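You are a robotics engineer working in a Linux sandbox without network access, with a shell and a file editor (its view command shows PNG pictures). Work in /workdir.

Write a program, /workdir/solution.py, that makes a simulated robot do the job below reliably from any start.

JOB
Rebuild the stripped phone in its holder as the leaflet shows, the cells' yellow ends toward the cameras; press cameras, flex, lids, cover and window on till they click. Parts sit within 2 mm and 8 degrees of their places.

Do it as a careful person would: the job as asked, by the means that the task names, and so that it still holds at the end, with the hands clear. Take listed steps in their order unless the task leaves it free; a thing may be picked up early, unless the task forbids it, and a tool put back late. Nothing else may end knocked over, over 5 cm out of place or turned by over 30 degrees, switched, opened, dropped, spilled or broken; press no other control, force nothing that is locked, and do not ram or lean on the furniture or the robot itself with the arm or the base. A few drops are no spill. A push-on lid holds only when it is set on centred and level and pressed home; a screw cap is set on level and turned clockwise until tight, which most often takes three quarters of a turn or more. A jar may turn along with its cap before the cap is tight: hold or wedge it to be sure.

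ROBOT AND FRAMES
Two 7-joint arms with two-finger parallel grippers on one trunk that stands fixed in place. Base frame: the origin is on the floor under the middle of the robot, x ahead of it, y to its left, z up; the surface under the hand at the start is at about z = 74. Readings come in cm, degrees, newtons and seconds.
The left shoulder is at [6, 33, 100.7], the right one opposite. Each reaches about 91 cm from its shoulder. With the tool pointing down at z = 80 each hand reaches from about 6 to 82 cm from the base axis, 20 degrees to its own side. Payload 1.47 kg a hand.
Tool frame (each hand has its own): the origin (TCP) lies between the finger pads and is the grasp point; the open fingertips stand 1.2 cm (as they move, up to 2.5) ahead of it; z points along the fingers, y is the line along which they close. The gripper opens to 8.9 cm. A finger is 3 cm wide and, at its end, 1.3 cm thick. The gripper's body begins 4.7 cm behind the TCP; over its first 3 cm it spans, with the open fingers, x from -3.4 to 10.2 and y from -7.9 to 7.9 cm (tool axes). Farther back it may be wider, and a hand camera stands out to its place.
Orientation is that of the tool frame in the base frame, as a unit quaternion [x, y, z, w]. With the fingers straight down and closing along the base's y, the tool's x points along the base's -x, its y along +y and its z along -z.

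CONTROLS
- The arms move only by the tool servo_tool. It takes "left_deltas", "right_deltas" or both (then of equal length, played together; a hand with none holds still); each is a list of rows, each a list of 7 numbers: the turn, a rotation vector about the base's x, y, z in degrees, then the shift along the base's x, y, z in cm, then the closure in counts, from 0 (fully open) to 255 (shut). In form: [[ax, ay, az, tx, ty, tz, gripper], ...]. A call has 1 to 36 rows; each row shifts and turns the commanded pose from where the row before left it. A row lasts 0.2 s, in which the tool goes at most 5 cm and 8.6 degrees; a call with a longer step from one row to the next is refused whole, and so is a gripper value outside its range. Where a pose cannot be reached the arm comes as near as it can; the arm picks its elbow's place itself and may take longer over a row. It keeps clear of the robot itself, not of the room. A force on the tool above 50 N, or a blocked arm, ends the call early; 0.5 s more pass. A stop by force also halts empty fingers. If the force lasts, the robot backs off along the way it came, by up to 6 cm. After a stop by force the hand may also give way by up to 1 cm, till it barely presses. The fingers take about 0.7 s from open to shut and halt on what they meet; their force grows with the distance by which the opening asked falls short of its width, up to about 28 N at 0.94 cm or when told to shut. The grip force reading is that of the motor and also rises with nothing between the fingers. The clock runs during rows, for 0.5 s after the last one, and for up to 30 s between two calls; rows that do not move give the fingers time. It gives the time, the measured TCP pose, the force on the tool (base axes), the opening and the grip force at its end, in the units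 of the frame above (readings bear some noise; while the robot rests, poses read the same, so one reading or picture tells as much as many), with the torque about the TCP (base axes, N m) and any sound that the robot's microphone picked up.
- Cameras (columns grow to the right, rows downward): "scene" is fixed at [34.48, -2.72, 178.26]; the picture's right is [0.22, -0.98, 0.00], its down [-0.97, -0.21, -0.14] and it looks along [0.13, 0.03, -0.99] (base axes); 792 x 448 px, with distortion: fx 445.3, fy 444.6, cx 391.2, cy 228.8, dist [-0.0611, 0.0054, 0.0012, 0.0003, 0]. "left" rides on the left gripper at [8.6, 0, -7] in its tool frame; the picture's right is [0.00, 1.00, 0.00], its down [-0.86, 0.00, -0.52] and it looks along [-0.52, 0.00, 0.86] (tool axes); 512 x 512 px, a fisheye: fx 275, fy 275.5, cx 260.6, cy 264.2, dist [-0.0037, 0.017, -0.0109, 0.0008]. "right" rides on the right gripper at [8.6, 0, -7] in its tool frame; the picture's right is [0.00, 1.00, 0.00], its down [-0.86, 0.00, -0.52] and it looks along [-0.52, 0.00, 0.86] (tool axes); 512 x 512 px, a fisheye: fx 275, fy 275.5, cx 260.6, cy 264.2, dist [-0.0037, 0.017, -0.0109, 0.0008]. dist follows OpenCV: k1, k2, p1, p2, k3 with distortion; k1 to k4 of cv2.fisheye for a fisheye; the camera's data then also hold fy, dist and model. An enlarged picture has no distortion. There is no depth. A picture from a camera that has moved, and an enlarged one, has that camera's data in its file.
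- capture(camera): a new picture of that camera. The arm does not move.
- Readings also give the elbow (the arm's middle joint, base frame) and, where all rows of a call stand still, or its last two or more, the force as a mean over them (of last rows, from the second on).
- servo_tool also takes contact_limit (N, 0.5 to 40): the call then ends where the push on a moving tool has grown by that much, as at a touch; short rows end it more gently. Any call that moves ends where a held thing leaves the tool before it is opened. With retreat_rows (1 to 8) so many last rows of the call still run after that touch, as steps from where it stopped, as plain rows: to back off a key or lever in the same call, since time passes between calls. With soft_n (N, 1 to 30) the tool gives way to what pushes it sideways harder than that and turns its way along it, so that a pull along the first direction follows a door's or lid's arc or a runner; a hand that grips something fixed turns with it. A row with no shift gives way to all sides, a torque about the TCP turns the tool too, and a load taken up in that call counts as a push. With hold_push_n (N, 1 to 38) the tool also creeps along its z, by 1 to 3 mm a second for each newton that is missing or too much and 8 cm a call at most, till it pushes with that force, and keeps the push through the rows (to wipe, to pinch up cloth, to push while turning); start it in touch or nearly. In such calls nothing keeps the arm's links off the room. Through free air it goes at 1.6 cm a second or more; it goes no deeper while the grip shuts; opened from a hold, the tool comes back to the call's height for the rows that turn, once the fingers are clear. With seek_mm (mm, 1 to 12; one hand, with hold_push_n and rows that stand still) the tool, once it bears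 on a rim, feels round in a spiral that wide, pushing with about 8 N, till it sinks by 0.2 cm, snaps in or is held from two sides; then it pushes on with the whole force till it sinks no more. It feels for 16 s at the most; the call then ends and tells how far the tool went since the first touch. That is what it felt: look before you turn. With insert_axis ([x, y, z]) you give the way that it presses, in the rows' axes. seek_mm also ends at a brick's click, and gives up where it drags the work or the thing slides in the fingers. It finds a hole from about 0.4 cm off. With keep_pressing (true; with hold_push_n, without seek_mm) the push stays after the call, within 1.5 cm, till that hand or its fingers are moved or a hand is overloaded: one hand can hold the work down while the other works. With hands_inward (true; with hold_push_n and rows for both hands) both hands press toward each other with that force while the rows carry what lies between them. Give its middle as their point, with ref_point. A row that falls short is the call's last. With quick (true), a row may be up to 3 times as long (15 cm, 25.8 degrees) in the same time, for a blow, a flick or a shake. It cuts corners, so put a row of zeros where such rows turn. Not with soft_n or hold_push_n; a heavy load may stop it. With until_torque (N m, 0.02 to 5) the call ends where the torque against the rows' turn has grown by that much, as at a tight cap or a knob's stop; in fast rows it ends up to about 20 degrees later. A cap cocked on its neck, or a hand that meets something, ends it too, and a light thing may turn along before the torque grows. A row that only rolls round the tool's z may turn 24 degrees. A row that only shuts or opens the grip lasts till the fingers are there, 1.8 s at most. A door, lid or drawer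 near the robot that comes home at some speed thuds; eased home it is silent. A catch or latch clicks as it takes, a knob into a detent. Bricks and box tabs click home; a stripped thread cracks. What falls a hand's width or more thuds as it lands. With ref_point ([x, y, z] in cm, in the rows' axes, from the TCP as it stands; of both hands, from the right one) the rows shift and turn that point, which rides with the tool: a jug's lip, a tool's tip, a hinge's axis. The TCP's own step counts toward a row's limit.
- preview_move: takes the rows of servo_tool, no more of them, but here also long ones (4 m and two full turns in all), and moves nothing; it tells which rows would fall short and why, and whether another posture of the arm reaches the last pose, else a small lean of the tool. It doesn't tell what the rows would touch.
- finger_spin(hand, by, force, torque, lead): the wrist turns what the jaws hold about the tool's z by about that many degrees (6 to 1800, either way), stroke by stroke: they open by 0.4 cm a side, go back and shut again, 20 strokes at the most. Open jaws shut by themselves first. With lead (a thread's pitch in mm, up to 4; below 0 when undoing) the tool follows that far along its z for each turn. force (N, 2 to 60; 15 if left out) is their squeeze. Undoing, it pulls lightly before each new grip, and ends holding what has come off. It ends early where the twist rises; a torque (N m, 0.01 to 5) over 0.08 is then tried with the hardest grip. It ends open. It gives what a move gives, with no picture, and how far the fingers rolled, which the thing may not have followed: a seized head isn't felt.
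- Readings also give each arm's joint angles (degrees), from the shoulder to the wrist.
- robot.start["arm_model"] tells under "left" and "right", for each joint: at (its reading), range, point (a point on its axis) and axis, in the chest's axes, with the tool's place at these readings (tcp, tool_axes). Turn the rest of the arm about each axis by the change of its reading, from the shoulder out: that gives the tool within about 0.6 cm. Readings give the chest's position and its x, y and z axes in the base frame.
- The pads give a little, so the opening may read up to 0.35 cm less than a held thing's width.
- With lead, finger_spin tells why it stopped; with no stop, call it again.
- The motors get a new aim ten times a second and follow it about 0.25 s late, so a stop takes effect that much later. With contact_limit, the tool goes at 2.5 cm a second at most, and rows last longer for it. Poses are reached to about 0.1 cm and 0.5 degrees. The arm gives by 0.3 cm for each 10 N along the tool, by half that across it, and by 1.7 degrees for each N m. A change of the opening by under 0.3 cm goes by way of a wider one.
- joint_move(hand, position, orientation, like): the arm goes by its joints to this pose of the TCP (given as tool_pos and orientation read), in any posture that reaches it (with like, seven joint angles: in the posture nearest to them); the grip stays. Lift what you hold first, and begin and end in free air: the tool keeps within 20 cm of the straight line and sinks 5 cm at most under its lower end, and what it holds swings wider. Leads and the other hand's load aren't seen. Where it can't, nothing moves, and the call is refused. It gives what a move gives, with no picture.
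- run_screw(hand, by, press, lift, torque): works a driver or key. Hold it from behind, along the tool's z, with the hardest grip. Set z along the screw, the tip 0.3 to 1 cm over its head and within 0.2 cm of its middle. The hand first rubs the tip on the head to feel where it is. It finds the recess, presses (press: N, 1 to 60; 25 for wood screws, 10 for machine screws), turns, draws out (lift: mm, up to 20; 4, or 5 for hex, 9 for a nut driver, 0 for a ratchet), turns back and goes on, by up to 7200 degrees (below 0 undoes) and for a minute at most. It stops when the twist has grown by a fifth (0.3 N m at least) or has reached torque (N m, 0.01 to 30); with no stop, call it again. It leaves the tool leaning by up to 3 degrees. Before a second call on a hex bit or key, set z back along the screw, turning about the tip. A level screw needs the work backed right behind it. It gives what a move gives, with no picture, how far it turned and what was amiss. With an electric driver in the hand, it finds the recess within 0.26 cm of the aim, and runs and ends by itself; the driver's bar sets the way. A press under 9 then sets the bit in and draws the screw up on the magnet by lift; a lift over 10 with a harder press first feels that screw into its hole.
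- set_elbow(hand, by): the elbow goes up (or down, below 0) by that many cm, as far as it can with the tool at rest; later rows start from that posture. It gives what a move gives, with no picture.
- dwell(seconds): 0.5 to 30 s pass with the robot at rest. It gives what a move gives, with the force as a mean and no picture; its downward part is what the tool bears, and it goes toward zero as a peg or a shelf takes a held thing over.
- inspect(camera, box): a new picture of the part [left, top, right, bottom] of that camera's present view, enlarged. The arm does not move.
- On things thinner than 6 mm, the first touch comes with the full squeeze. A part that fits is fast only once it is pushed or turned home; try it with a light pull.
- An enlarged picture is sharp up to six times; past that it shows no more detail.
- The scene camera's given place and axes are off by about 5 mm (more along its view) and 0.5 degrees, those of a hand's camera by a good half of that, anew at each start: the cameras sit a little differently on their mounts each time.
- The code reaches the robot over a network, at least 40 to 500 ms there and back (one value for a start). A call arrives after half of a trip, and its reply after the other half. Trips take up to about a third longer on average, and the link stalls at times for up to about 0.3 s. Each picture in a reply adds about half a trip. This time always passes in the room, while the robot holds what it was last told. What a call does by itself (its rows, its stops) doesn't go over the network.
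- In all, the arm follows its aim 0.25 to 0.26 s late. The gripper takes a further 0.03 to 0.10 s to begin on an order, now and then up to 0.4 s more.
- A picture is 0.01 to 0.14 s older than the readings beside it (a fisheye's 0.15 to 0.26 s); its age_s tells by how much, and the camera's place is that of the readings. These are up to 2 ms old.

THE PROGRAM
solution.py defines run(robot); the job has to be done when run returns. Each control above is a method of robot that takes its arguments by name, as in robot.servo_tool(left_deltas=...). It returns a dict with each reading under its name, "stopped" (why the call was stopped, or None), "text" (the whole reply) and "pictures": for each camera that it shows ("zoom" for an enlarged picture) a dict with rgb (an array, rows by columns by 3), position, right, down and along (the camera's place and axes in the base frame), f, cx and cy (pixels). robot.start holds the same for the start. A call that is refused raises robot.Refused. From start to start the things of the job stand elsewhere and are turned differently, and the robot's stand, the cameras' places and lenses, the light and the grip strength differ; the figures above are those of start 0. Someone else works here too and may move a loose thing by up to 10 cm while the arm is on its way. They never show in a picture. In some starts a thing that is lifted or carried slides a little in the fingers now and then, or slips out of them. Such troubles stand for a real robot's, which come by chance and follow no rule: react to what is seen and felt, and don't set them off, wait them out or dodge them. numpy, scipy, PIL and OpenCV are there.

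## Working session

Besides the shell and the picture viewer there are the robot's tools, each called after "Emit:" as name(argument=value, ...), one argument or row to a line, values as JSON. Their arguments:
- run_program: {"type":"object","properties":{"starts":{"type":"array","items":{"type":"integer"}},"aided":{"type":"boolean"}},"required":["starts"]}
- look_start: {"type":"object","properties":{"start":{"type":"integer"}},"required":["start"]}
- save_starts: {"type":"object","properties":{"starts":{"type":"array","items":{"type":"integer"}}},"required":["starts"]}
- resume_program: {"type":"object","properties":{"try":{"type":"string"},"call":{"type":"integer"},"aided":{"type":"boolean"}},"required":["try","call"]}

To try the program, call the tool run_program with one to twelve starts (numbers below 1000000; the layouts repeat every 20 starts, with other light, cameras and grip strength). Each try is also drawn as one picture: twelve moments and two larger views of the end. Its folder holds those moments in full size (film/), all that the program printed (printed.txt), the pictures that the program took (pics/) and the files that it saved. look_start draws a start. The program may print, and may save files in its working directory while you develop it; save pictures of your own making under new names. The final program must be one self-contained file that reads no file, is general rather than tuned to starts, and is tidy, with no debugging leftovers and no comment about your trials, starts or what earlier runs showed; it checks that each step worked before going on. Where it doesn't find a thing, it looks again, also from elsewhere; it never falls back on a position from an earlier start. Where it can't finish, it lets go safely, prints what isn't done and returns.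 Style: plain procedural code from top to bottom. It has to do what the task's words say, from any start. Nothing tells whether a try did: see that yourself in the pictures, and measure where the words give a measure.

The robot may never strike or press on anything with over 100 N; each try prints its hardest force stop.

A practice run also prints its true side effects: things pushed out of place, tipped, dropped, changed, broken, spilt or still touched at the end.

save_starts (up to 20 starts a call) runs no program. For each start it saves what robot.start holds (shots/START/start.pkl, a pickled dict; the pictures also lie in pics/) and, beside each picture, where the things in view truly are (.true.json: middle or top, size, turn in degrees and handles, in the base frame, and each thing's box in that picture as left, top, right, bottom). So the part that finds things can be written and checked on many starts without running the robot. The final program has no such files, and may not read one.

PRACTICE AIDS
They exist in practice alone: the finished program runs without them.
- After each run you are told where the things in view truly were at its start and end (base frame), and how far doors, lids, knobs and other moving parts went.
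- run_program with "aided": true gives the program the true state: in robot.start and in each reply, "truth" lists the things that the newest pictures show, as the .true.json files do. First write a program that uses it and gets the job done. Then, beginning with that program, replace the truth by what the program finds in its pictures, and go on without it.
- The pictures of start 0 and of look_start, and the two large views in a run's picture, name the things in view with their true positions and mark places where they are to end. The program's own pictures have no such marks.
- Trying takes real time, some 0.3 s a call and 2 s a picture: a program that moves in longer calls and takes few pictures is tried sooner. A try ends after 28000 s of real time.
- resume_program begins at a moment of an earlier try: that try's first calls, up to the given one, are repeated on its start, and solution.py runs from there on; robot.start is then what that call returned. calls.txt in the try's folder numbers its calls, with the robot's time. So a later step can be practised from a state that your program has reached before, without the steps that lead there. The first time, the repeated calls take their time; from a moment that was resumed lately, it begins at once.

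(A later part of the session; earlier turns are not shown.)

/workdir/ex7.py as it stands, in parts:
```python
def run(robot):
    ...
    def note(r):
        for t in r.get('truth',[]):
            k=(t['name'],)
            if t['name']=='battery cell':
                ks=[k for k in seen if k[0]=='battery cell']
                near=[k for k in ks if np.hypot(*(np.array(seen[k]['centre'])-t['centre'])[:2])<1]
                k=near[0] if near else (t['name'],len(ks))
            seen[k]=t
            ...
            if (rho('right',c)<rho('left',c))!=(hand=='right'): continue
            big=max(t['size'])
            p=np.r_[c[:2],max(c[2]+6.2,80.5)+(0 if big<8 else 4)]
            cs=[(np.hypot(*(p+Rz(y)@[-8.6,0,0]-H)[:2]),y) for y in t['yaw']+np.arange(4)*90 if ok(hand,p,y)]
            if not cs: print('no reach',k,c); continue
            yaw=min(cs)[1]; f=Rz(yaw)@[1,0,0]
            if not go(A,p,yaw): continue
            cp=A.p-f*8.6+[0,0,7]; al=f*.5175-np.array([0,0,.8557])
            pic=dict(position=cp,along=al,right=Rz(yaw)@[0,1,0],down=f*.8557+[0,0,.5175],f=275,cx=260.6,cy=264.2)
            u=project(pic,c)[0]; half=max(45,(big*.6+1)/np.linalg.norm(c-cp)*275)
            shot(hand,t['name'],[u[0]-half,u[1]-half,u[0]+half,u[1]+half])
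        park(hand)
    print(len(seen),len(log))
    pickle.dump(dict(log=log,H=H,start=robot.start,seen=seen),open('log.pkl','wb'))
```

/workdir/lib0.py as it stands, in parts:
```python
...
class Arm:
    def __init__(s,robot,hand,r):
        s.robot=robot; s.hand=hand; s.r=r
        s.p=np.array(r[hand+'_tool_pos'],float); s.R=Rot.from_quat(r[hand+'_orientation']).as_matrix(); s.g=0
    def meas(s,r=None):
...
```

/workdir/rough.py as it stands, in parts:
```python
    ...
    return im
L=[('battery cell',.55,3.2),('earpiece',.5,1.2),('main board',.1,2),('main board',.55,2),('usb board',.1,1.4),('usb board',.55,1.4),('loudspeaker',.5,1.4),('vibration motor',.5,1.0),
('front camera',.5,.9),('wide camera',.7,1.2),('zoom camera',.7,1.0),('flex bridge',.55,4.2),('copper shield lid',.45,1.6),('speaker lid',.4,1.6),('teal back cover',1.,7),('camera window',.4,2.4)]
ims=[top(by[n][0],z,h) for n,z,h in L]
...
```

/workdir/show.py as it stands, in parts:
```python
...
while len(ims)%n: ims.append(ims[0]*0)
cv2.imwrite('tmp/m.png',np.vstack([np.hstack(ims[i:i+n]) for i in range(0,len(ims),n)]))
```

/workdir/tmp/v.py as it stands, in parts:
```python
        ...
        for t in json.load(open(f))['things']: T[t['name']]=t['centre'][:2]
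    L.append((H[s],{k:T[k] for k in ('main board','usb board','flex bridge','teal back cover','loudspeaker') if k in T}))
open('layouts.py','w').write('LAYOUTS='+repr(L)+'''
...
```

View /workdir/runs/014_start36/film.png

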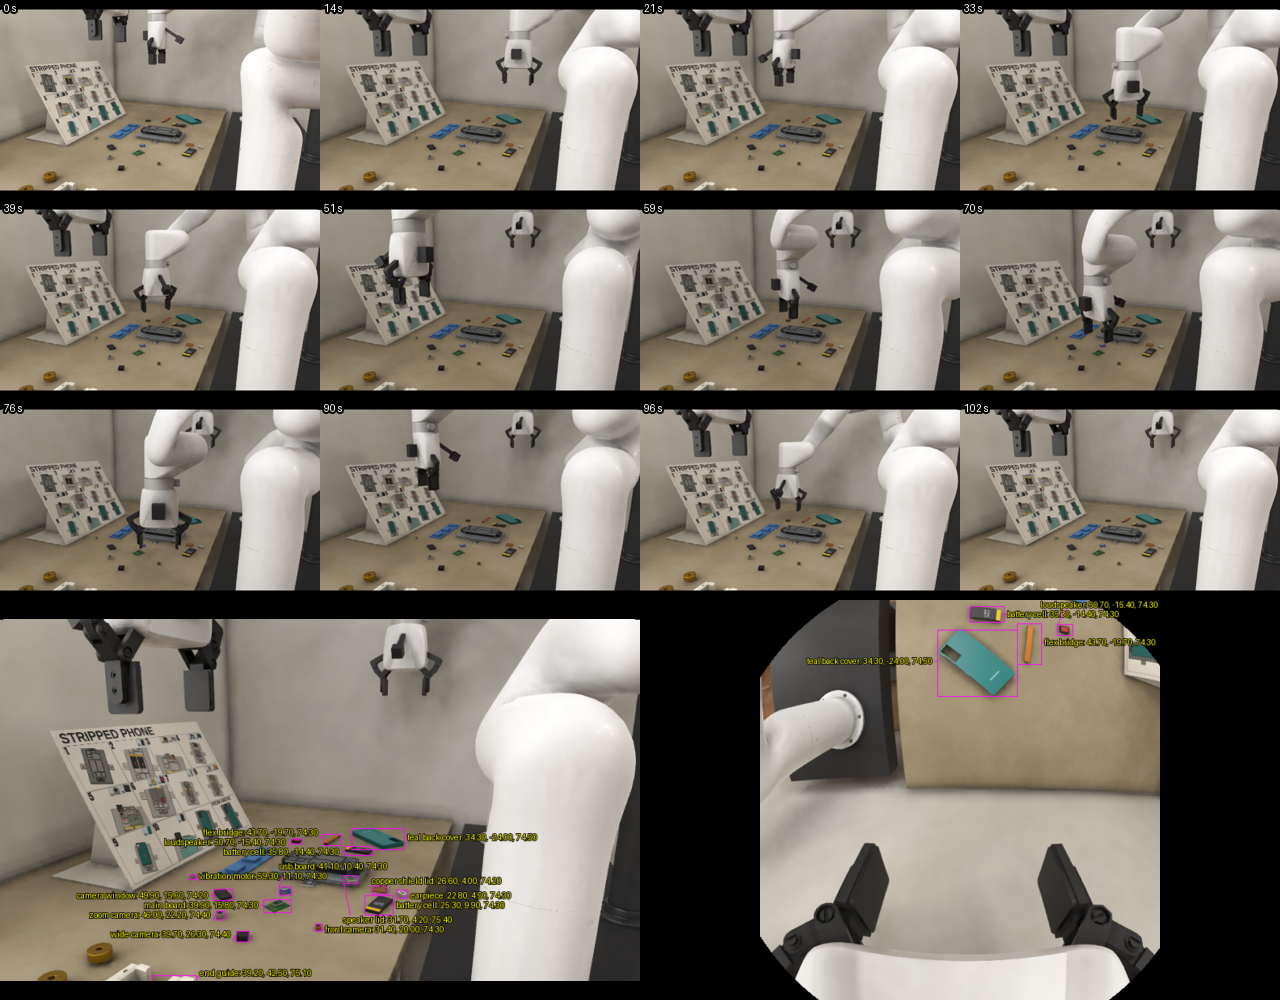

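```bash
cd /workdir
cat > src/a_head.py <<'E'
"""Rebuild the stripped phone in its holder.

The hand cameras find the holder and the parts by matching shape models to the pictures. Each part
is gripped by its upper edge, lined up with its seat in pictures that show both, set down, pressed
where the job asks for it, and looked at again before the next one is fetched.

Lengths are in cm and angles in degrees. A pose is a 4 x 4 matrix. The phone's own frame has its
origin in the middle of its floor, x toward the cameras and z up.
"""
import cv2
import numpy as np
from scipy import ndimage, sparse
from scipy.spatial.transform import Rotation

E
cat > src/b_shapes.py <<'E'
# ---------------------------------------------------------------------------------------------
# What the things look like
# ---------------------------------------------------------------------------------------------

# A shape is a list of blocks: (x, y, length, width, corner radius, foot, top, colour). A block
# whose foot is at its top is a print. The first block is the body.
SHAPES = {
    "cell": [
        (0, 0, 5.4, 2.4, 0, 0, 0.55, "black"),
        (2.3, 0, 0.8, 2.4, 0, 0.55, 0.55, "yellow")],
    "front camera": [
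        (0, 0, 0.9, 0.9, 0, 0, 0.5, "gold"),
        (0, 0, 0.68, 0.68, 0.34, 0.5, 0.5, "ring"),
        (0, 0, 0.55, 0.55, 0.275, 0.5, 0.5, "black"),
        (0, 0, 0.21, 0.21, 0.105, 0.5, 0.5, "lens")],
    "earpiece": [
        (0, 0, 0.8, 1.6, 0, 0, 0.5, "white"),
        (0, 0, 0.3, 1.1, 0, 0.5, 0.5, "black")],
    "usb board": [
        (0, 0, 1.9, 1.9, 0, 0, 0.12, "blue"),
        (0.62, -0.13, 0.4, 0.9, 0, 0.12, 0.12, "gold"),
        (-0.5, 0, 0.9, 1.0, 0.12, 0.12, 0.55, "silver")],
    "main board": [
        (0, 0, 2.6, 3.2, 0, 0, 0.12, "green"),
        (-1.0, 0.95, 0.4, 0.9, 0, 0.12, 0.12, "gold"),
        (0.45, -0.3, 1.3, 1.9, 0, 0.12, 0.55, "silver"),
        (0.45, -0.3, 1.14, 1.74, 0, 0.55, 0.55, "green"),
        (0.45, -0.02, 0.8, 0.9, 0, 0.55, 0.55, "black"),
        (0.45, -0.85, 0.65, 0.42, 0, 0.55, 0.55, "black")],
    "zoom camera": [
        (0, 0, 1.2, 1.2, 0, 0, 0.7, "silver"),
        (0, 0, 0.9, 0.9, 0.45, 0.7, 0.7, "ring"),
        (0, 0, 0.74, 0.74, 0.37, 0.7, 0.7, "black"),
        (0, 0, 0.27, 0.27, 0.135, 0.7, 0.7, "lens")],
    "wide camera": [
        (0, 0, 1.5, 1.5, 0, 0, 0.7, "black"),
        (0, 0, 1.12, 1.12, 0.56, 0.7, 0.7, "ring"),
        (0, 0, 0.95, 0.95, 0.475, 0.7, 0.7, "black"),
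        (0, 0, 0.34, 0.34, 0.17, 0.7, 0.7, "lens")],
    "motor": [
        (0, 0, 1.1, 1.1, 0.55, 0, 0.5, "silver"),
        (0, 0, 0.6, 0.6, 0.3, 0.5, 0.5, "gold")],
    "loudspeaker": [
        (0, 0, 1.9, 1.4, 0, 0, 0.5, "black"),
        (0, 0, 1.4, 1.0, 0, 0.5, 0.5, "red")],
    "flex": [
        (0, 0, 7.4, 1.0, 0, 0.5, 0.55, "orange")],
    "speaker lid": [
        (0, 0, 2.2, 1.7, 0.12, 0, 0.4, "silver"),
        *[(0.24 * k, 0, 0.1, 1.0, 0, 0.4, 0.4, "black") for k in range(-3, 4)]],
    "copper lid": [
        (0, 0, 1.7, 2.2, 0.12, 0, 0.45, "copper")],
    "cover": [
        (0, 0, 12.8, 5.9, 0.55, 0, 1.0, "teal"),
        (4.42, 1.82, 3.35, 1.7, 0, 1.0, 1.0, None)],
    "window": [
        (0, 0, 3.8, 2.1, 0.4, 0, 0.4, "black"),
        *[(x, 0, d, d, d / 2, 0.4, 0.4, colour) for x in (-0.85, 0.85)
          for d, colour in ((1.2, "ring"), (0.98, "black"), (0.36, "lens"))]],
    "holder": [
        (0, 0, 16.0, 9.6, 0.1, -2.6, -1.45, "grey"),
        (0, 0, 12.8, 5.9, 0.55, -0.3, 0, "grey"),
        *[(x, 0, 1.1, 3.4, 0, -1.45, -0.15, "black") for x in (-6.97, 6.97)],
        *[(x, y, 0.52, 0.52, 0.26, -0.14, -0.14, "silver") for x in (-7, 7) for y in (-1, 1)]],
}

# The range of each colour, from shade to glare, in a picture balanced on the table's colour.
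TABLE_COLOUR = np.array([165.0, 150.0, 120.0])
COLOURS = {
    "black": ((25, 25, 25), (100, 100, 100)),
    "grey": ((90, 95, 100), (200, 200, 205)),
    "silver": ((140, 135, 125), (255, 255, 255)),
    "white": ((170, 168, 160), (255, 255, 255)),
    "ring": ((110, 110, 110), (220, 220, 225)),
    "lens": ((45, 50, 95), (100, 105, 150)),
    "yellow": ((200, 160, 40), (250, 235, 140)),
    "gold": ((150, 105, 25), (255, 250, 160)),
    "copper": ((170, 95, 45), (245, 230, 170)),
    "orange": ((190, 100, 30), (250, 170, 100)),
    "red": ((180, 45, 40), (240, 110, 110)),
    "green": ((35, 100, 50), (100, 170, 120)),
    "blue": ((30, 60, 150), (90, 120, 210)),
    "teal": ((25, 115, 110), (100, 190, 185)),
}

# Pockets in the phone's floor: x, y, length, width. Their walls have a lead-in.
POCKETS = {
    "left cell": (-0.95, 1.375, 5.46, 2.46),
    "right cell": (-0.95, -1.375, 5.46, 2.46),
    "front camera": (5.55, -2.05, 0.96, 0.96),
    "earpiece": (5.6, -0.2, 0.86, 1.66),
    "usb board": (-5.05, 0.15, 1.96, 1.96),
    "main board": (3.45, -0.95, 2.66, 3.26),
    "zoom camera": (3.55, 1.82, 1.26, 1.26),
    "wide camera": (5.25, 1.82, 1.56, 1.56),
    "motor": (-5.2, 2.0, 1.16, 1.16),
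    "loudspeaker": (-5.05, -1.85, 1.96, 1.46),
}
WALL_UPRIGHT, WALL_TOP, WALL_LEAD = 0.125, 0.212, 0.12
FLOOR_HEIGHT = 2.6      # of the phone's floor over the table

UP = np.array([0.0, 0.0, 1.0])
NONE = np.zeros(3)


E
cat > src/c_geometry.py <<'E'
# ---------------------------------------------------------------------------------------------
# Geometry
# ---------------------------------------------------------------------------------------------

def turn(vector):
    """The rotation matrix of a rotation vector in degrees."""
    return Rotation.from_rotvec(np.asarray(vector, float), degrees=True).as_matrix()


def turn_of(matrix):
    return Rotation.from_matrix(matrix[:3, :3]).as_rotvec(degrees=True)


def pose_at(place, yaw=0.0, axes=None):
    pose = np.eye(4)
    pose[:3, :3] = turn(UP * yaw) if axes is None else axes
    pose[:3, 3] = place
    return pose


def shifted(pose, by):
    return pose_at(pose[:3, 3] + by, axes=pose[:3, :3])


def inverse(pose):
    return np.linalg.inv(pose)


def apply(pose, points):
    return np.asarray(points, float) @ pose[:3, :3].T + pose[:3, 3]


def yaw_of(pose):
    return np.degrees(np.arctan2(pose[1, 0] - pose[0, 1], pose[0, 0] + pose[1, 1]))


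def tilt_of(pose):
    return np.degrees(np.arccos(np.clip(pose[2, 2], -1, 1)))


def wrap(angle, period=360.0):
    return (angle + period / 2) % period - period / 2


def unit(vectors):
    return vectors / (np.linalg.norm(vectors, axis=-1, keepdims=True) + 1e-12)


def outline(length, width, radius, step):
    """Points round a rectangle with rounded corners, each with its outward normal."""
    for k in range(4):
        out = turn(UP * 90 * k)[:, 0]
        along = np.cross(UP, out)
        reach, run = (length / 2, width / 2 - radius) if k % 2 == 0 else (width / 2, length / 2 - radius)
        count = int(round(2 * run / step))
        for i in range(count):
            yield out * reach + along * run * ((2 * i + 1) / count - 1), out
        count = int(round(radius * np.pi / 2 / step))
        for i in range(count):
            normal = turn(UP * 90 * (i + 0.5) / count) @ out
            yield out * (reach - radius) + along * run + normal * radius, normal


def depth_in(block, points):
    """How far each point lies inside the block's outline; below zero outside it."""
    x, y, length, width, radius = block[:5]
    over = np.abs(np.asarray(points)[..., :2] - (x, y)) - (length / 2 - radius, width / 2 - radius)
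    return radius - np.linalg.norm(np.maximum(over, 0), axis=-1) - np.minimum(over.max(-1), 0)


def mean_colour(name):
    return np.mean(COLOURS[name], axis=0)


def edges_of(blocks, step):
    """Samples of a shape's edges, as an array [sample, field, xyz]. The fields: the point, its
    tangent, its outward normal, a face that must look toward the camera for the edge to show, one
    that must look away, and the change of colour outward where that is known."""
    rows = []
    for index, (x, y, length, width, radius, foot, top, colour) in enumerate(blocks):
        middle = np.array([x, y, 0.0])
        for point, out in outline(length, width, radius, min(step, max(length, width) / 3)):
            point, along = point + middle, np.cross(UP, out)
            under = [b for b in blocks[:index] if depth_in(b, point + 0.02 * out) > 0]
            change = NONE
            if foot == top and not under:
                continue
            if foot == top and colour and {colour, under[-1][7]} & {"black", "green", "blue"}:
                change = unit(mean_colour(under[-1][7]) - mean_colour(colour))
            rows.append([point + UP * top, along, out, UP, NONE, change])
            if top - foot > 0.2:
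                rows.append([point + UP * foot, along, out, out, NONE, NONE])
        if top - foot > 0.2 and radius == 0:
            for sx, sy in ((1, 1), (1, -1), (-1, 1), (-1, -1)):
                a, b = np.array([sx, 0.0, 0.0]), np.array([0.0, sy, 0.0])
                corner = middle + a * length / 2 + b * width / 2
                for z in np.arange(foot + step / 2, top, step):
                    rows.append([corner + UP * z, UP, b, a, b, NONE])
                    rows.append([corner + UP * z, UP, a, b, a, NONE])
    return np.array(rows)


def wall_edges(pocket):
    """Where the dark walls of an empty pocket meet its bright floor, seen from any side."""
    x, y, length, width = pocket
    darker = -unit(np.ones(3))
    rows = []
    for point, out in outline(length, width, 0, 0.2):
        along = np.cross(UP, out)
        if abs(point @ along) > abs(along @ (length, width, 0)) / 2 - 0.15:
            continue
        point = point + (x, y, 0)
        lead = UP * WALL_LEAD - out * (WALL_TOP - WALL_UPRIGHT)
        rows.append([point, along, out, -out, NONE, darker])
        rows.append([point + UP * WALL_UPRIGHT, along, out, lead, -out, darker])
        rows.append([point + UP * WALL_TOP + out * WALL_LEAD, along, out, UP, lead, darker])
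    return np.array(rows)


def moved_edges(edges, pose):
    edges = edges.copy()
    edges[:, :5] = edges[:, :5] @ pose[:3, :3].T
    edges[:, 0] += pose[:3, 3]
    return edges


def solids_of(blocks, pose, grow=0.0):
    """The blocks that have a height, as boxes: each a pose and half sizes."""
    return [(pose @ pose_at((x, y, (foot + top) / 2)),
             np.array([length - 0.6 * radius, width - 0.6 * radius, top - foot]) / 2 + grow)
            for x, y, length, width, radius, foot, top, _ in blocks if top > foot]


def hidden(points, eye, solids):
    """Which of the points lie behind one of the boxes as seen from the eye."""
    behind = np.zeros(len(points), bool)
    for pose, half in solids:
        local = inverse(pose)
        start = apply(local, points)
        ray = apply(local, eye) - start + 1e-9
        low, high = (-half - start) / ray, (half - start) / ray
        behind |= np.maximum(np.minimum(low, high).max(1), 0) < np.maximum(low, high).min(1)
    return behind


def spots_of(blocks, step):
    """Points on a shape's upper side and the colour that each should have."""
    length, width = blocks[0][2:4]
    points, colours = [], []
    for index, block in enumerate(blocks):
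        x, y, length, width, radius, _, top, colour = block
        grid = [(x + a, y + b, top) for a in spread(length, step) for b in spread(width, step)]
        inner = [b for b in blocks[index + 1:] if depth_in(block, b[:2]) > 0]
        if len(inner) and inner[0][:2] == block[:2]:
            gap = (length - inner[0][2]) / 2
            grid += [p + (x, y, top) for p, _ in outline(length - gap, width - gap, max(radius - gap / 2, 0), step)]
        grid = np.array(grid)
        room = np.min([depth_in(block, grid)] + [-depth_in(b, grid) for b in inner], axis=0)
        keep = grid[room >= min(0.7 * room.max(), 0.6 * step)]
        if colour:
            points += list(keep)
            colours += [list(COLOURS).index(colour)] * len(keep)
    return np.array(points), np.array(colours)


def spread(length, step):
    count = max(1, int(round(length / step)))
    return ((np.arange(count) + 0.5) / count - 0.5) * length


def model_of(blocks):
    size = np.sqrt(blocks[0][2] * blocks[0][3])
    points, colours = spots_of(blocks, size / 7)
    return dict(blocks=blocks, size=size, radius=np.hypot(*blocks[0][2:4]) / 2,
                height=max(b[6] for b in blocks), edges=edges_of(blocks, min(size / 10, 0.3)),
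                spots=points, colours=colours)


MODELS = {name: model_of(blocks) for name, blocks in SHAPES.items()}


E
cat > src/d_fit.py <<'E'
# ---------------------------------------------------------------------------------------------
# Measuring a pose in a picture
# ---------------------------------------------------------------------------------------------
# A view is a dict: rgb (balanced on the table's colour), the camera's pose, f and the centre.

def project(view, points):
    """The pixels of the points, and how many pixels a cm is there."""
    local = (np.asarray(points, float) - view["pose"][:3, 3]) @ view["pose"][:3, :3]
    scale = view["f"] / np.maximum(local[..., 2], 1e-3)
    return local[..., :2] * scale[..., None] + view["centre"], scale


def in_picture(view, pixels, margin=2):
    return ((pixels > margin) & (pixels < np.array(view["rgb"].shape[1::-1]) - 1 - margin)).all(-1)


def sample(image, pixels):
    pixels = pixels.astype(np.float32)
    return cv2.remap(image, pixels[..., 0], pixels[..., 1], cv2.INTER_LINEAR, borderMode=cv2.BORDER_REPLICATE)


def visible_edges(view, edges, pose, blocks, solids):
    """Those of a thing's edge samples that the view shows when the thing is at the pose."""
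    placed = moved_edges(edges, pose)
    eye = view["pose"][:3, 3]
    sight = unit(eye - placed[:, 0])
    shown = ((placed[:, 3] * sight).sum(1) > 0.03) & ((placed[:, 4] * sight).sum(1) <= 0)
    shown &= in_picture(view, project(view, placed[:, 0])[0], 4)
    shown[shown] = ~hidden(placed[shown, 0], eye, solids_of(blocks, pose, -0.02) + list(solids))
    return edges[shown]


def find_edges(view, placed, reach):
    """Look across each edge sample, up to reach cm, for the picture's edge. Gives the pixels
    found, the directions looked along and the strength of what was found."""
    pixels, scale = project(view, placed[:, 0])
    along = unit(project(view, placed[:, 0] + 0.01 * placed[:, 1])[0] - pixels)
    across = along[:, ::-1] * (1, -1)
    across *= np.sign(((project(view, placed[:, 0] + 0.01 * placed[:, 2])[0] - pixels) * across).sum(1))[:, None]
    span = max(reach * np.median(scale), 2.0)
    step = max(0.5, span / 14)
    offsets = np.arange(-int(span / step) - 2, int(span / step) + 3) * step
    line = pixels[:, None] + offsets[:, None] * across[:, None]
    side = along[:, None] * np.clip(0.02 * np.median(scale), 0.6, 2.0)
    profile = sum(sample(view["rgb"], line + k * side) for k in (-1, 0, 1)) / 3
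    slope = ndimage.gaussian_filter1d(profile, max(0.8, 0.8 / step), axis=1, order=1, mode="nearest") / step
    known = np.abs(placed[:, 5]).sum(1) > 0
    strength = np.where(known[:, None], (slope * placed[:, None, 5]).sum(2), np.linalg.norm(slope, axis=2))
    peak = (strength[:, 1:-1] >= strength[:, :-2]) & (strength[:, 1:-1] > strength[:, 2:])
    merit = peak * np.sqrt(np.maximum(strength[:, 1:-1], 0)) * np.exp(-0.7 * (offsets[1:-1] / span) ** 2)
    best, row = merit.argmax(1) + 1, np.arange(len(placed))
    a, b, c = strength[row, best - 1], strength[row, best], strength[row, best + 1]
    offset = offsets[best] + step * np.clip((a - c) / (2 * (a - 2 * b + c) - 1e-9), -0.5, 0.5)
    return pixels + offset[:, None] * across, across, np.where(merit.max(1) > 0, b * max(step, 1.0), 0)


def fit(view, edges, blocks, pose, doubt, reaches, solids=(), prior=None):
    """Move the pose till the edges lie on the picture's. doubt is how far it may be from the
    prior: three lengths and three angles, in the base's axes. Gives the pose and the share of
    the visible edges that the picture bears out."""
    prior = pose if prior is None else prior
    share = 0.0
    for reach in reaches:
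        shown = visible_edges(view, edges, pose, blocks, solids)
        if len(shown) < 8:
            return pose, 0.0
        found, across, strength = find_edges(view, moved_edges(shown, pose), reach)
        trust = strength ** 2 / (strength ** 2 + 9.0)
        for _ in range(3):
            points = apply(pose, shown[:, 0])
            pixels, scale = project(view, points)
            miss = ((found - pixels) * across).sum(1) / scale
            back = -((pixels - view["centre"]) * across).sum(1) / view["f"]
            pull = np.c_[across, back] @ view["pose"][:3, :3].T
            slopes = np.c_[pull, np.radians(np.cross(points - pose[:3, 3], pull))]
            spread_ = np.maximum(reach / 3, 0.4 / scale)
            weight = trust / (1 + (miss / spread_) ** 2) * 20 / len(shown) / np.maximum(spread_ / 2, 0.01) ** 2
            off = np.r_[prior[:3, 3] - pose[:3, 3], turn_of(prior @ inverse(pose))]
            stiff = 1 / np.square(doubt)
            change = np.linalg.solve(slopes.T * weight @ slopes + np.diag(stiff), slopes.T @ (weight * miss) + stiff * off)
            pose = pose_at(pose[:3, 3] + change[:3], axes=turn(change[3:]) @ pose[:3, :3])
        share = np.mean(trust * np.exp(-0.5 * (miss / np.maximum(0.025, 0.8 / scale)) ** 2))
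    return pose, share


E
cat > dev.py <<'E'
import glob,pickle,os
for f in sorted(glob.glob('/workdir/src/*.py')): exec(compile(open(f).read(),f,'exec'))
np.set_printoptions(precision=3,suppress=True,linewidth=220)
NAME={'battery cell':'cell','vibration motor':'motor','flex bridge':'flex','copper shield lid':'copper lid','teal back cover':'cover','camera window':'window'}
def short(n): return NAME.get(n,n)
def rawview(e,tab=None):
    p=e['pic']; R=np.stack([p['right'],p['down'],p['along']],1); U,_,V=np.linalg.svd(R); R=U@V
    h=e['hand']; T=pose_at(e['r'][h+'_tool_pos'],axes=R@CAMR.T)
    C=(np.array(p['position'])+apply(T,[8.6,0,-7]))/2
    rgb=p['rgb'].astype('f4')
    if tab is not None: rgb=rgb*(TABLE_COLOUR/tab).astype('f4')
    return dict(rgb=rgb,pose=pose_at(C,axes=R),f=p['f'],centre=np.array([p['cx'],p['cy']]))
CAMR=np.array([[0,-.8557,-.5175],[1,0,0],[0,-.5175,.8557]])
def draw(view,items,rot=True):
    im=np.clip(view['rgb'],0,255).astype('u1')[...,::-1].copy()
    for edges,blocks,pose,col,*so in items:
        sh=visible_edges(view,edges,pose,blocks,so[0] if so else ())
        for u in project(view,apply(pose,sh[:,0]))[0]: cv2.circle(im,(int(u[0]*16),int(u[1]*16)),20,col,-1,cv2.LINE_AA,4)
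    return im[::-1,::-1].copy() if rot else im
def sheet(ims,size=340,out='tmp/m.png',labels=None,n=None):
    ims=[cv2.resize(i,(size,size),interpolation=cv2.INTER_AREA) for i in ims]
    for i,l in zip(ims,labels or []): cv2.putText(i,l,(3,14),0,.45,(0,255,255),1)
    n=n or min(len(ims),1700//size)
    while len(ims)%n: ims.append(ims[0]*0)
    cv2.imwrite(out,np.vstack([np.hstack(ims[i:i+n]) for i in range(0,len(ims),n)]))
def load(pat='runs/01[34]*/log.pkl'):
    for f in sorted(glob.glob(pat)):
        D=pickle.load(open(f,'rb')); D['name']=f.split('/')[1][9:]
        D['tab']={h:np.median([np.median(e['pic']['rgb'].reshape(-1,3),0) for e in D['log'] if e['hand']==h and e['tag']=='survey'],0) for h in('left','right')}
        yield D
E
cat > t1.py <<'E'
exec(open('dev.py').read())
ims=[];lab=[]
for D in load():
    print(D['name'],D['tab'], [int(np.median(e['pic']['rgb'][...,1])) for e in D['log'] if e['hand']=='right'])
for n,m in MODELS.items(): print(n,len(m['edges']),len(m['spots']),np.bincount(m['colours']).tolist())
E
python t1.py
```

```text
20 {'left': array([188. , 165.5, 131. ]), 'right': array([152., 137., 110.])} [141, 141, 126, 122, 150, 129, 124, 139, 137, 147, 141, 140, 133, 144, 124, 120, 143, 129, 134, 129, 122, 135]
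21 {'left': array([188.5, 164. , 135.5]), 'right': array([159. , 140. , 108.5])} [130, 132, 131, 142, 140, 141, 133, 140, 142, 141, 139, 142, 145, 122, 143, 136, 140, 158, 125, 136, 124, 125]
23 {'left': array([178.5, 161.5, 127.5]), 'right': array([139., 127., 104.])} [140, 121, 118, 117, 131, 131, 128, 127, 131, 126, 127, 121, 136, 122, 131, 127, 126, 117, 118, 114]
26 {'left': array([175. , 155.5, 123. ]), 'right': array([159., 147., 116.])} [145, 139, 138, 135, 144, 148, 151, 155, 150, 147, 164, 136, 152, 165, 156, 138, 151, 164, 144, 137, 149]
27 {'left': array([174.5, 159.5, 129. ]), 'right': array([170.5, 147. , 112. ])} [139, 124, 138, 143, 147, 149, 147, 156, 155, 135, 140, 139, 138, 117, 130, 135, 136, 137, 125, 140]
29 {'left': array([197., 177., 143.]), 'right': array([163.5, 147.5, 118.5])} [156, 128, 143, 131, 145, 146, 150, 149, 154, 142, 174, 172, 159, 158, 158, 161, 153, 126, 160, 138, 153, 164, 148, 148, 121, 135, 136, 150]
30 {'left': array([184.5, 169. , 136. ]), 'right': array([172., 154., 121.])} [170, 134, 154, 146, 157, 147, 156, 157, 164, 153, 173, 151, 162, 142, 146, 140, 152, 135, 155, 123, 144, 123]
31 {'left': array([183.5, 157. , 122. ]), 'right': array([154., 134., 103.])} [135, 132, 130, 137, 141, 127, 144, 134, 150, 134, 136, 130, 137, 146, 125, 152, 109, 128, 132, 114, 137, 149]
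32 {'left': array([167. , 159. , 134.5]), 'right': array([180., 166., 136.])} [173, 156, 156, 166, 180, 166, 180, 165, 197, 164, 178, 180, 184, 180, 161, 153, 170, 161, 165, 161, 169, 172]
33 {'left': array([185. , 168. , 137.5]), 'right': array([167., 153., 126.])} [144, 139, 143, 168, 152, 144, 153, 170, 153, 166, 172, 158, 157, 157, 146, 159]
34 {'left': array([172., 155., 125.]), 'right': array([156.5, 139. , 110. ])} [142, 125, 135, 138, 140, 133, 151, 143, 142, 136, 126, 145, 133, 142, 139, 129, 125, 119, 129, 131, 127]
35 {'left': array([178., 161., 131.]), 'right': array([163., 149., 124.])} [148, 132, 133, 138, 133, 153, 146, 162, 147, 168, 162, 164, 151, 155, 148, 147, 138, 156, 140, 142, 149, 140, 150, 127, 147]
36 {'left': array([178., 158., 133.]), 'right': array([162. , 145. , 114.5])} [160, 135, 138, 144, 150, 146, 148, 150, 143, 139, 155, 146, 159, 126, 132, 125, 137]
37 {'left': array([182., 163., 134.]), 'right': array([152., 138., 110.])} [159, 128, 135, 133, 134, 138, 143, 147, 164, 143, 136, 133, 158, 146, 128, 144, 132, 136, 124, 130]
38 {'left': array([212.5, 195. , 154.5]), 'right': array([131., 117.,  90.])} [116, 109, 105, 122, 117, 123, 119, 118, 115, 113, 117, 101, 119, 115, 113, 93, 108, 111, 113, 111, 102, 84]
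39 {'left': array([187. , 168.5, 137. ]), 'right': array([160., 144., 114.])} [147, 141, 142, 152, 143, 154, 142, 180, 159, 144, 152, 138, 149, 151, 137, 127, 131, 145, 145, 111, 134]
cell 128 31 [21, 0, 0, 0, 0, 0, 10]
front camera 180 84 [8, 0, 0, 0, 24, 4, 0, 48]
earpiece 142 36 [14, 0, 0, 22]
usb board 90 7 [0, 0, 2, 0, 0, 0, 0, 3, 0, 0, 0, 0, 2]
main board 146 34 [6, 0, 14, 0, 0, 0, 0, 2, 0, 0, 0, 12]
zoom camera 180 84 [8, 0, 48, 0, 24, 4]
wide camera 172 76 [56, 0, 0, 0, 16, 4]
motor 80 24 [0, 0, 20, 0, 0, 0, 0, 4]
loudspeaker 138 30 [22, 0, 0, 0, 0, 0, 0, 0, 0, 0, 8]
flex 62 17 [0, 0, 0, 0, 0, 0, 0, 0, 0, 17]
speaker lid 164 52 [28, 0, 24]
copper lid 80 24 [0, 0, 0, 0, 0, 0, 0, 0, 24]
cover 278 22 [0, 0, 0, 0, 0, 0, 0, 0, 0, 0, 0, 0, 0, 22]
window 144 37 [19, 0, 0, 0, 16, 2]
holder 804 47 [0, 43, 4]
```

```bash
cd /workdir; cat > src/e_search.py <<'E'
# ---------------------------------------------------------------------------------------------
# Finding a thing in a picture
# ---------------------------------------------------------------------------------------------

DIRECTIONS = 8          # of edges, over half a turn
SYMMETRY = {"cell": 360, "usb board": 360, "main board": 360, "cover": 360, "front camera": 90,
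            "zoom camera": 90, "wide camera": 90, "motor": 1}


def period_of(name):
    """The turn after which the thing looks and fits the same."""
    return SYMMETRY.get(name, 180)


def colour_table():
    """How well each of 32 x 32 x 32 colours goes with each named colour."""
    def opponent(rgb):
        light = np.mean(rgb, axis=-1) + 40.0
        red, green, blue = np.moveaxis(np.asarray(rgb, float), -1, 0)
        return np.stack([np.log(light) / 0.16, (red - green) / light / 0.085, ((red + green) / 2 - blue) / light / 0.11], -1)

    cube = opponent(np.moveaxis(np.mgrid[4:256:8, 4:256:8, 4:256:8], 0, -1).reshape(-1, 1, 3))
    table = []
    for shades in COLOURS.values():
        line = opponent(np.concatenate([np.linspace(a, b, 12) for a, b in zip(shades, shades[1:])]))
        table.append(1 / (1 + np.square(cube - line).sum(-1).min(1) / 3) ** 2)
    return np.array(table, np.float32)


LIKENESS = colour_table()


def colour_index(rgb):
    level = np.clip(rgb, 0, 255).astype(np.int32) >> 3
    return (level[..., 0] << 10) + (level[..., 1] << 5) + level[..., 2]


def on_plane(view, pixels, z):
    """Where the rays through the pixels meet the level z."""
    flat = (np.asarray(pixels, float) - view["centre"]) / view["f"]
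    rays = np.concatenate([flat, np.ones_like(flat[..., :1])], -1) @ view["pose"][:3, :3].T
    eye = view["pose"][:3, 3]
    return eye + rays * (z - eye[2]) / np.minimum(rays[..., 2:], -0.2)


def plan_of(view, z, middle=None, half=None):
    """The view as seen from straight above on the level z, whole or round the middle, with maps
    of its edges by direction and of its colours."""
    rows, columns = view["rgb"].shape[:2]
    corners = on_plane(view, [(0, 0), (0, rows), (columns, 0), (columns, rows)], z)[:, :2]
    low, high = corners.min(0), corners.max(0)
    if middle is not None:
        low, high = np.maximum(low, middle[:2] - half), np.minimum(high, middle[:2] + half)
        high = np.maximum(high, low + 1)
    middle = np.r_[(low + high) / 2, z]
    scale = project(view, middle)[1]
    pitch = 0.04 if scale > 13 else 0.08
    grid = np.moveaxis(np.mgrid[low[0]:high[0]:pitch, low[1]:high[1]:pitch, z:z + 0.5], 0, -1)[:, :, 0]
    pixels = project(view, grid)[0]
    seen = in_picture(view, pixels)
    rgb = sample(cv2.GaussianBlur(view["rgb"], (0, 0), max(0.4 * pitch * scale, 0.4)), pixels)
    dx, dy = (cv2.Sobel(rgb, cv2.CV_32F, a, 1 - a, scale=1 / 8) for a in (0, 1))
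    xx, yy, xy = (dx * dx).sum(-1), (dy * dy).sum(-1), (dx * dy).sum(-1)
    power = (xx + yy) * max(1.0, 1 / (pitch * scale)) ** 2
    heading = np.arctan2(2 * xy, xx - yy)
    strong = seen * power / (power + 100)
    maps = [strong * np.maximum(np.cos(heading - 2 * np.pi * k / DIRECTIONS), 0) ** 2 for k in range(DIRECTIONS)]
    maps += list(LIKENESS[:, colour_index(rgb)] * seen)
    return dict(view=view, corner=np.r_[low, z], middle=middle, pitch=pitch, rgb=rgb, seen=seen,
                maps=np.array(maps, np.float32), pooled={})


def pooled(plan, factor):
    """The plan's maps on a coarser grid, each cell holding the best that lies near it."""
    if factor not in plan["pooled"]:
        layers = []
        for index, layer in enumerate(plan["maps"]):
            wide = factor + 1 + (factor if index < DIRECTIONS else 0) // 2 * 2
            layer = cv2.dilate(cv2.blur(layer, (1 + factor // 8 * 2,) * 2), np.ones((wide, wide), np.uint8))
            layers.append(cv2.blur(layer, (factor + 1, factor + 1))[::factor, ::factor])
        plan["pooled"][factor] = np.array(layers)
    return plan["pooled"][factor]


def guesses(name, tilts, step):
    """Orientations to try for a thing."""
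    period = period_of(name)
    yaws = np.linspace(0, period, int(np.ceil(period / step)), endpoint=False)
    leans = [(tilt * np.cos(a), tilt * np.sin(a), 0) for tilt in tilts
             for a in np.linspace(0, 2 * np.pi, 1 + int(2.2 * np.sqrt(tilt)), endpoint=False)]
    return (turn(leans)[:, None] @ turn(yaws[:, None] * UP)).reshape(-1, 3, 3)


def templates(model, axes, sight, pitch, margin, shape):
    """For each orientation, the cells of the maps where the thing's edges and colours would show
    when its top's middle is at a given cell. Gives the cells' offsets and a sparse weighting."""
    edges, top = model["edges"], UP * model["height"]

    def flatten(points):
        points = np.einsum("tij,mj->tmi", axes, points)
        return (points - sight * points[..., 2:] / sight[2])[..., :2]

    tangents = flatten(edges[:, 1])
    direction = np.round((np.arctan2(tangents[..., 1], tangents[..., 0]) / np.pi + 0.5) * DIRECTIONS) % DIRECTIONS
    facing = np.einsum("tij,i->tj", axes, sight)
    shown = (facing @ edges[:, 3].T > 0.2) & (facing @ edges[:, 4].T <= 0)
    counts = np.bincount(model["colours"])
    by_colour = 1 / counts[model["colours"]] / np.count_nonzero(counts)
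    cells = np.round(flatten(np.r_[edges[:, 0], model["spots"]] - top) / pitch).clip(-margin, margin)
    layer = np.c_[direction, np.tile(model["colours"] + DIRECTIONS, (len(axes), 1))]
    offsets = ((layer * shape[1] + cells[..., 0]) * shape[2] + cells[..., 1]).astype(int)
    weights = np.c_[shown / (shown.sum(1, keepdims=True) + 1e-9), np.tile(by_colour, (len(axes), 1))]
    weights *= facing[:, 2:] > 0.3
    rows = 2 * np.arange(len(axes))[:, None] + (np.arange(offsets.shape[1]) >= len(edges))
    used, columns = np.unique(offsets, return_inverse=True)
    return used, sparse.csr_matrix((weights.ravel().astype(np.float32), (rows.ravel(), columns.ravel())))


def rough_poses(plan, name, tilts=(0,), count=3, allowed=None):
    """The best few matches of a thing's model in the plan."""
    model = MODELS[name]
    factor = 2 ** int(np.clip(np.log2(model["size"] / 11 / plan["pitch"]), 1, 4))
    pitch = plan["pitch"] * factor
    margin = int(model["radius"] * 1.6 / pitch) + 2
    maps = pooled(plan, factor)
    busy = ndimage.uniform_filter(maps[:DIRECTIONS].max(0), int(2.4 * model["radius"] / pitch) | 1)
    for colour in np.unique(model["colours"]):
        busy *= ndimage.maximum_filter(maps[DIRECTIONS + colour], int(2 * model["radius"] / pitch) | 1) > 0.12
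    cells = np.argwhere(busy > 0.1)
    if allowed is not None:
        cells = cells[allowed(plan["corner"][:2] + cells * pitch)]
    if not len(cells):
        return []
    maps = np.pad(maps, ((0, 0), (margin, margin), (margin, margin)))
    axes = guesses(name, tilts, min(12.0, np.degrees(1.4 * pitch / model["radius"])))
    sight = unit(plan["view"]["pose"][:3, 3] - plan["middle"])
    used, weighting = templates(model, axes, sight, pitch, margin, maps.shape)
    starts = (cells[:, 0] + margin) * maps.shape[2] + cells[:, 1] + margin
    merit, which = [], []
    for chunk in np.array_split(starts, 1 + len(starts) // 400):
        sums = weighting @ maps.ravel()[used[:, None] + chunk]
        both = sums[0::2] * sums[1::2]
        merit.append(both.max(0))
        which.append(both.argmax(0))
    merit, which = np.concatenate(merit), np.concatenate(which)
    found = []
    while len(found) < count and merit.max() > 0.1:
        best = merit.argmax()
        top = plan["corner"] + np.r_[cells[best] * pitch, 0]
        found.append((merit[best], pose_at(top - axes[which[best]][:, 2] * model["height"], axes=axes[which[best]])))
        merit[np.linalg.norm(cells - cells[best], axis=1) * pitch < 0.3 * model["size"]] = 0
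    return found


def colour_match(view, model, pose, solids=()):
    """How well the picture's colours go with the thing's, from 0 to 1."""
    points = apply(pose, model["spots"])
    pixels = project(view, points)[0]
    shown = in_picture(view, pixels) & ~hidden(points, view["pose"][:3, 3], solids_of(model["blocks"], pose, -0.02) + list(solids))
    like = LIKENESS[model["colours"], colour_index(sample(view["rgb"], pixels[None])[0])]
    each = [like[shown & (model["colours"] == c)].mean() for c in np.unique(model["colours"][shown])]
    return np.prod(each) ** (1 / len(each)) if each else 0.0


E
cat > t2.py <<'E'
exec(open('dev.py').read())
import time,sys
res=[]
for D in load():
    for e in D['log']:
        n=short(e['tag'])
        if n not in MODELS or n=='holder': continue
        v=rawview(e,D['tab'][e['hand']]); m=MODELS[n]
        tr=[t for t in e['truth'] if t['name']==e['tag']]
        tr=[t for t in tr if np.hypot(*(np.array(t['centre'])-e['cmd'])[:2])<.5]
        if not tr: print('moved',D['name'],n); continue
        t=tr[0]; flat=t['tilt']<1 and t['foot_top_z'][0]<74.05
        t0=time.time()
        plan=plan_of(v,t['foot_top_z'][1] if flat else t['centre'][2]+.25,np.array(t['centre']),m['radius']+1.5)
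        t1=time.time()
        c=rough_poses(plan,n,(0,) if flat else (0,18,35,50),1)
        t2=time.time()
        if not c: print('none',D['name'],n); continue
        p,sh=fit(v,m['edges'],m['blocks'],c[0][1],[1,1,.1,.4,.4,20] if flat else [1,1,.7,15,15,20],np.array([.15,.1,.06,.04,.03])*max(1,m['size']/2.5))
        t3=time.time()
        res.append(dict(D=D['name'],n=n,e=e,tab=D['tab'][e['hand']],pose=p,share=sh,col=colour_match(v,m,p),rough=c[0][0],t=t,flat=flat,times=(t1-t0,t2-t1,t3-t2)))
pickle.dump(res,open('tmp/res.pkl','wb'))
for n in MODELS:
    R=[r for r in res if r['n']==n and r['flat']]
    if not R: continue
    dy=[wrap(yaw_of(r['pose'])-r['t']['yaw']-90,period_of(n)) for r in R]
    print('%-13s'%n,len(R),'rough',np.percentile([r['rough'] for r in R],[0,50]).round(2),'share',np.percentile([r['share'] for r in R],[0,50]).round(2),'col',np.percentile([r['col'] for r in R],[0,50]).round(2),'dyaw',np.abs(dy).max().round(1),'dxy',max(np.hypot(*(r['pose'][:2,3]-r['t']['centre'][:2])) for r in R).round(2),np.mean([r['times'] for r in R],0).round(2))
for r in res:
    if not r['flat']: print(r['D'],r['n'],'tilt',r['t']['tilt'],round(tilt_of(r['pose'])),'z',r['t']['centre'][2],apply(r['pose'],[0,0,MODELS[r['n']]['height']/2])[2].round(2),np.round([r['rough'],r['share'],r['col']],2),np.round(r['times'],2))
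E
python t2.py
```

```text
moved 23 wide camera
none 26 front camera
none 26 zoom camera
none 26 wide camera
none 27 front camera
moved 27 cell
none 31 zoom camera
none 32 zoom camera
none 33 front camera
none 34 zoom camera
none 35 wide camera
none 35 window
none 37 wide camera
cell          30 rough [0.51 0.71] share [0.4  0.89] col [0.58 0.84] dyaw 3.3 dxy 0.61 [0.02 0.02 0.01]
front camera  12 rough [0.35 0.53] share [0.85 0.95] col [0.27 0.47] dyaw 0.6 dxy 0.59 [0.01 0.01 0.01]
earpiece      15 rough [0.74 0.84] share [0.92 0.97] col [0.68 0.84] dyaw 0.7 dxy 0.48 [0.01 0.02 0.01]
usb board     15 rough [0.57 0.72] share [0.63 0.82] col [0.28 0.65] dyaw 7.0 dxy 0.63 [0.01 0.01 0.01]
main board    16 rough [0.41 0.59] share [0.48 0.61] col [0.14 0.39] dyaw 5.9 dxy 0.6 [0.01 0.05 0.02]
zoom camera   12 rough [0.56 0.72] share [0.91 0.96] col [0.47 0.65] dyaw 0.6 dxy 0.4 [0.01 0.01 0.01]
wide camera   12 rough [0.51 0.64] share [0.91 0.93] col [0.44 0.66] dyaw 0.7 dxy 0.58 [0.01 0.01 0.01]
motor         15 rough [0.61 0.73] share [0.44 0.95] col [0.35 0.74] dyaw 0.5 dxy 0.66 [0.01 0.   0.01]
loudspeaker   15 rough [0.22 0.71] share [0.45 0.92] col [0.16 0.77] dyaw 0.8 dxy 0.58 [0.01 0.04 0.01]
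flex          15 rough [0.4  0.84] share [0.52 0.96] col [0.26 0.88] dyaw 1.4 dxy 0.53 [0.03 0.05 0.01]
speaker lid   10 rough [0.21 0.9 ] share [0.2  0.95] col [0.14 0.84] dyaw 76.6 dxy 1.19 [0.01 0.01 0.02]
copper lid    11 rough [0.55 0.74] share [0.84 0.93] col [0.63 0.79] dyaw 0.8 dxy 0.49 [0.01 0.01 0.01]
cover         15 rough [0.32 0.51] share [0.69 0.87] col [0.45 0.74] dyaw 0.6 dxy 0.54 [0.66 0.04 0.02]
window        11 rough [0.54 0.67] share [0.84 0.9 ] col [0.51 0.65] dyaw 0.7 dxy 0.45 [0.01 0.02 0.01]
20 copper lid tilt 16 15 z 74.6 74.26 [0.71 0.92 0.8 ] [0.01 0.06 0.01]
21 window tilt 24 24 z 74.8 75.0 [0.6  0.86 0.5 ] [0.01 0.19 0.01]
26 speaker lid tilt 51 40 z 74.8 75.07 [0.57 0.33 0.6 ] [0.01 0.21 0.01]
27 window tilt 0 1 z 75.4 76.18 [0.68 0.88 0.68] [0.1  0.24 0.02]
29 copper lid tilt 37 38 z 74.7 75.11 [0.71 0.82 0.81] [0.01 0.06 0.01]
29 speaker lid tilt 50 51 z 75.1 75.27 [0.83 0.96 0.88] [0.01 0.12 0.02]
30 flex tilt 10 13 z 74.9 75.08 [0.86 0.83 0.86] [0.02 3.51 0.02]
31 copper lid tilt 41 43 z 74.9 74.0 [0.52 0.65 0.67] [0.01 0.06 0.01]
32 copper lid tilt 15 24 z 74.6 74.67 [0.87 0.93 0.9 ] [0.01 0.08 0.01]
32 speaker lid tilt 14 15 z 74.5 74.61 [0.88 0.97 0.93] [0.01 0.1  0.01]
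33 usb board tilt 19 19 z 74.6 74.64 [0.62 0.87 0.37] [0.01 0.06 0.01]
36 speaker lid tilt 0 13 z 75.4 75.42 [0.88 0.62 0.63] [0.01 0.1  0.01]
37 earpiece tilt 19 38 z 74.5 74.32 [0.91 0.86 0.91] [0.01 0.25 0.01]
38 window tilt 24 24 z 74.9 74.85 [0.55 0.88 0.44] [0.01 0.22 0.02]
39 speaker lid tilt 19 20 z 74.5 74.64 [0.9  0.96 0.87] [0.01 0.16 0.01]
39 window tilt 27 27 z 74.9 74.85 [0.55 0.82 0.56] [0.01 0.18 0.01]
39 copper lid tilt 0 18 z 75.4 76.2 [0.71 0.76 0.72] [0.01 0.06 0.01]
```

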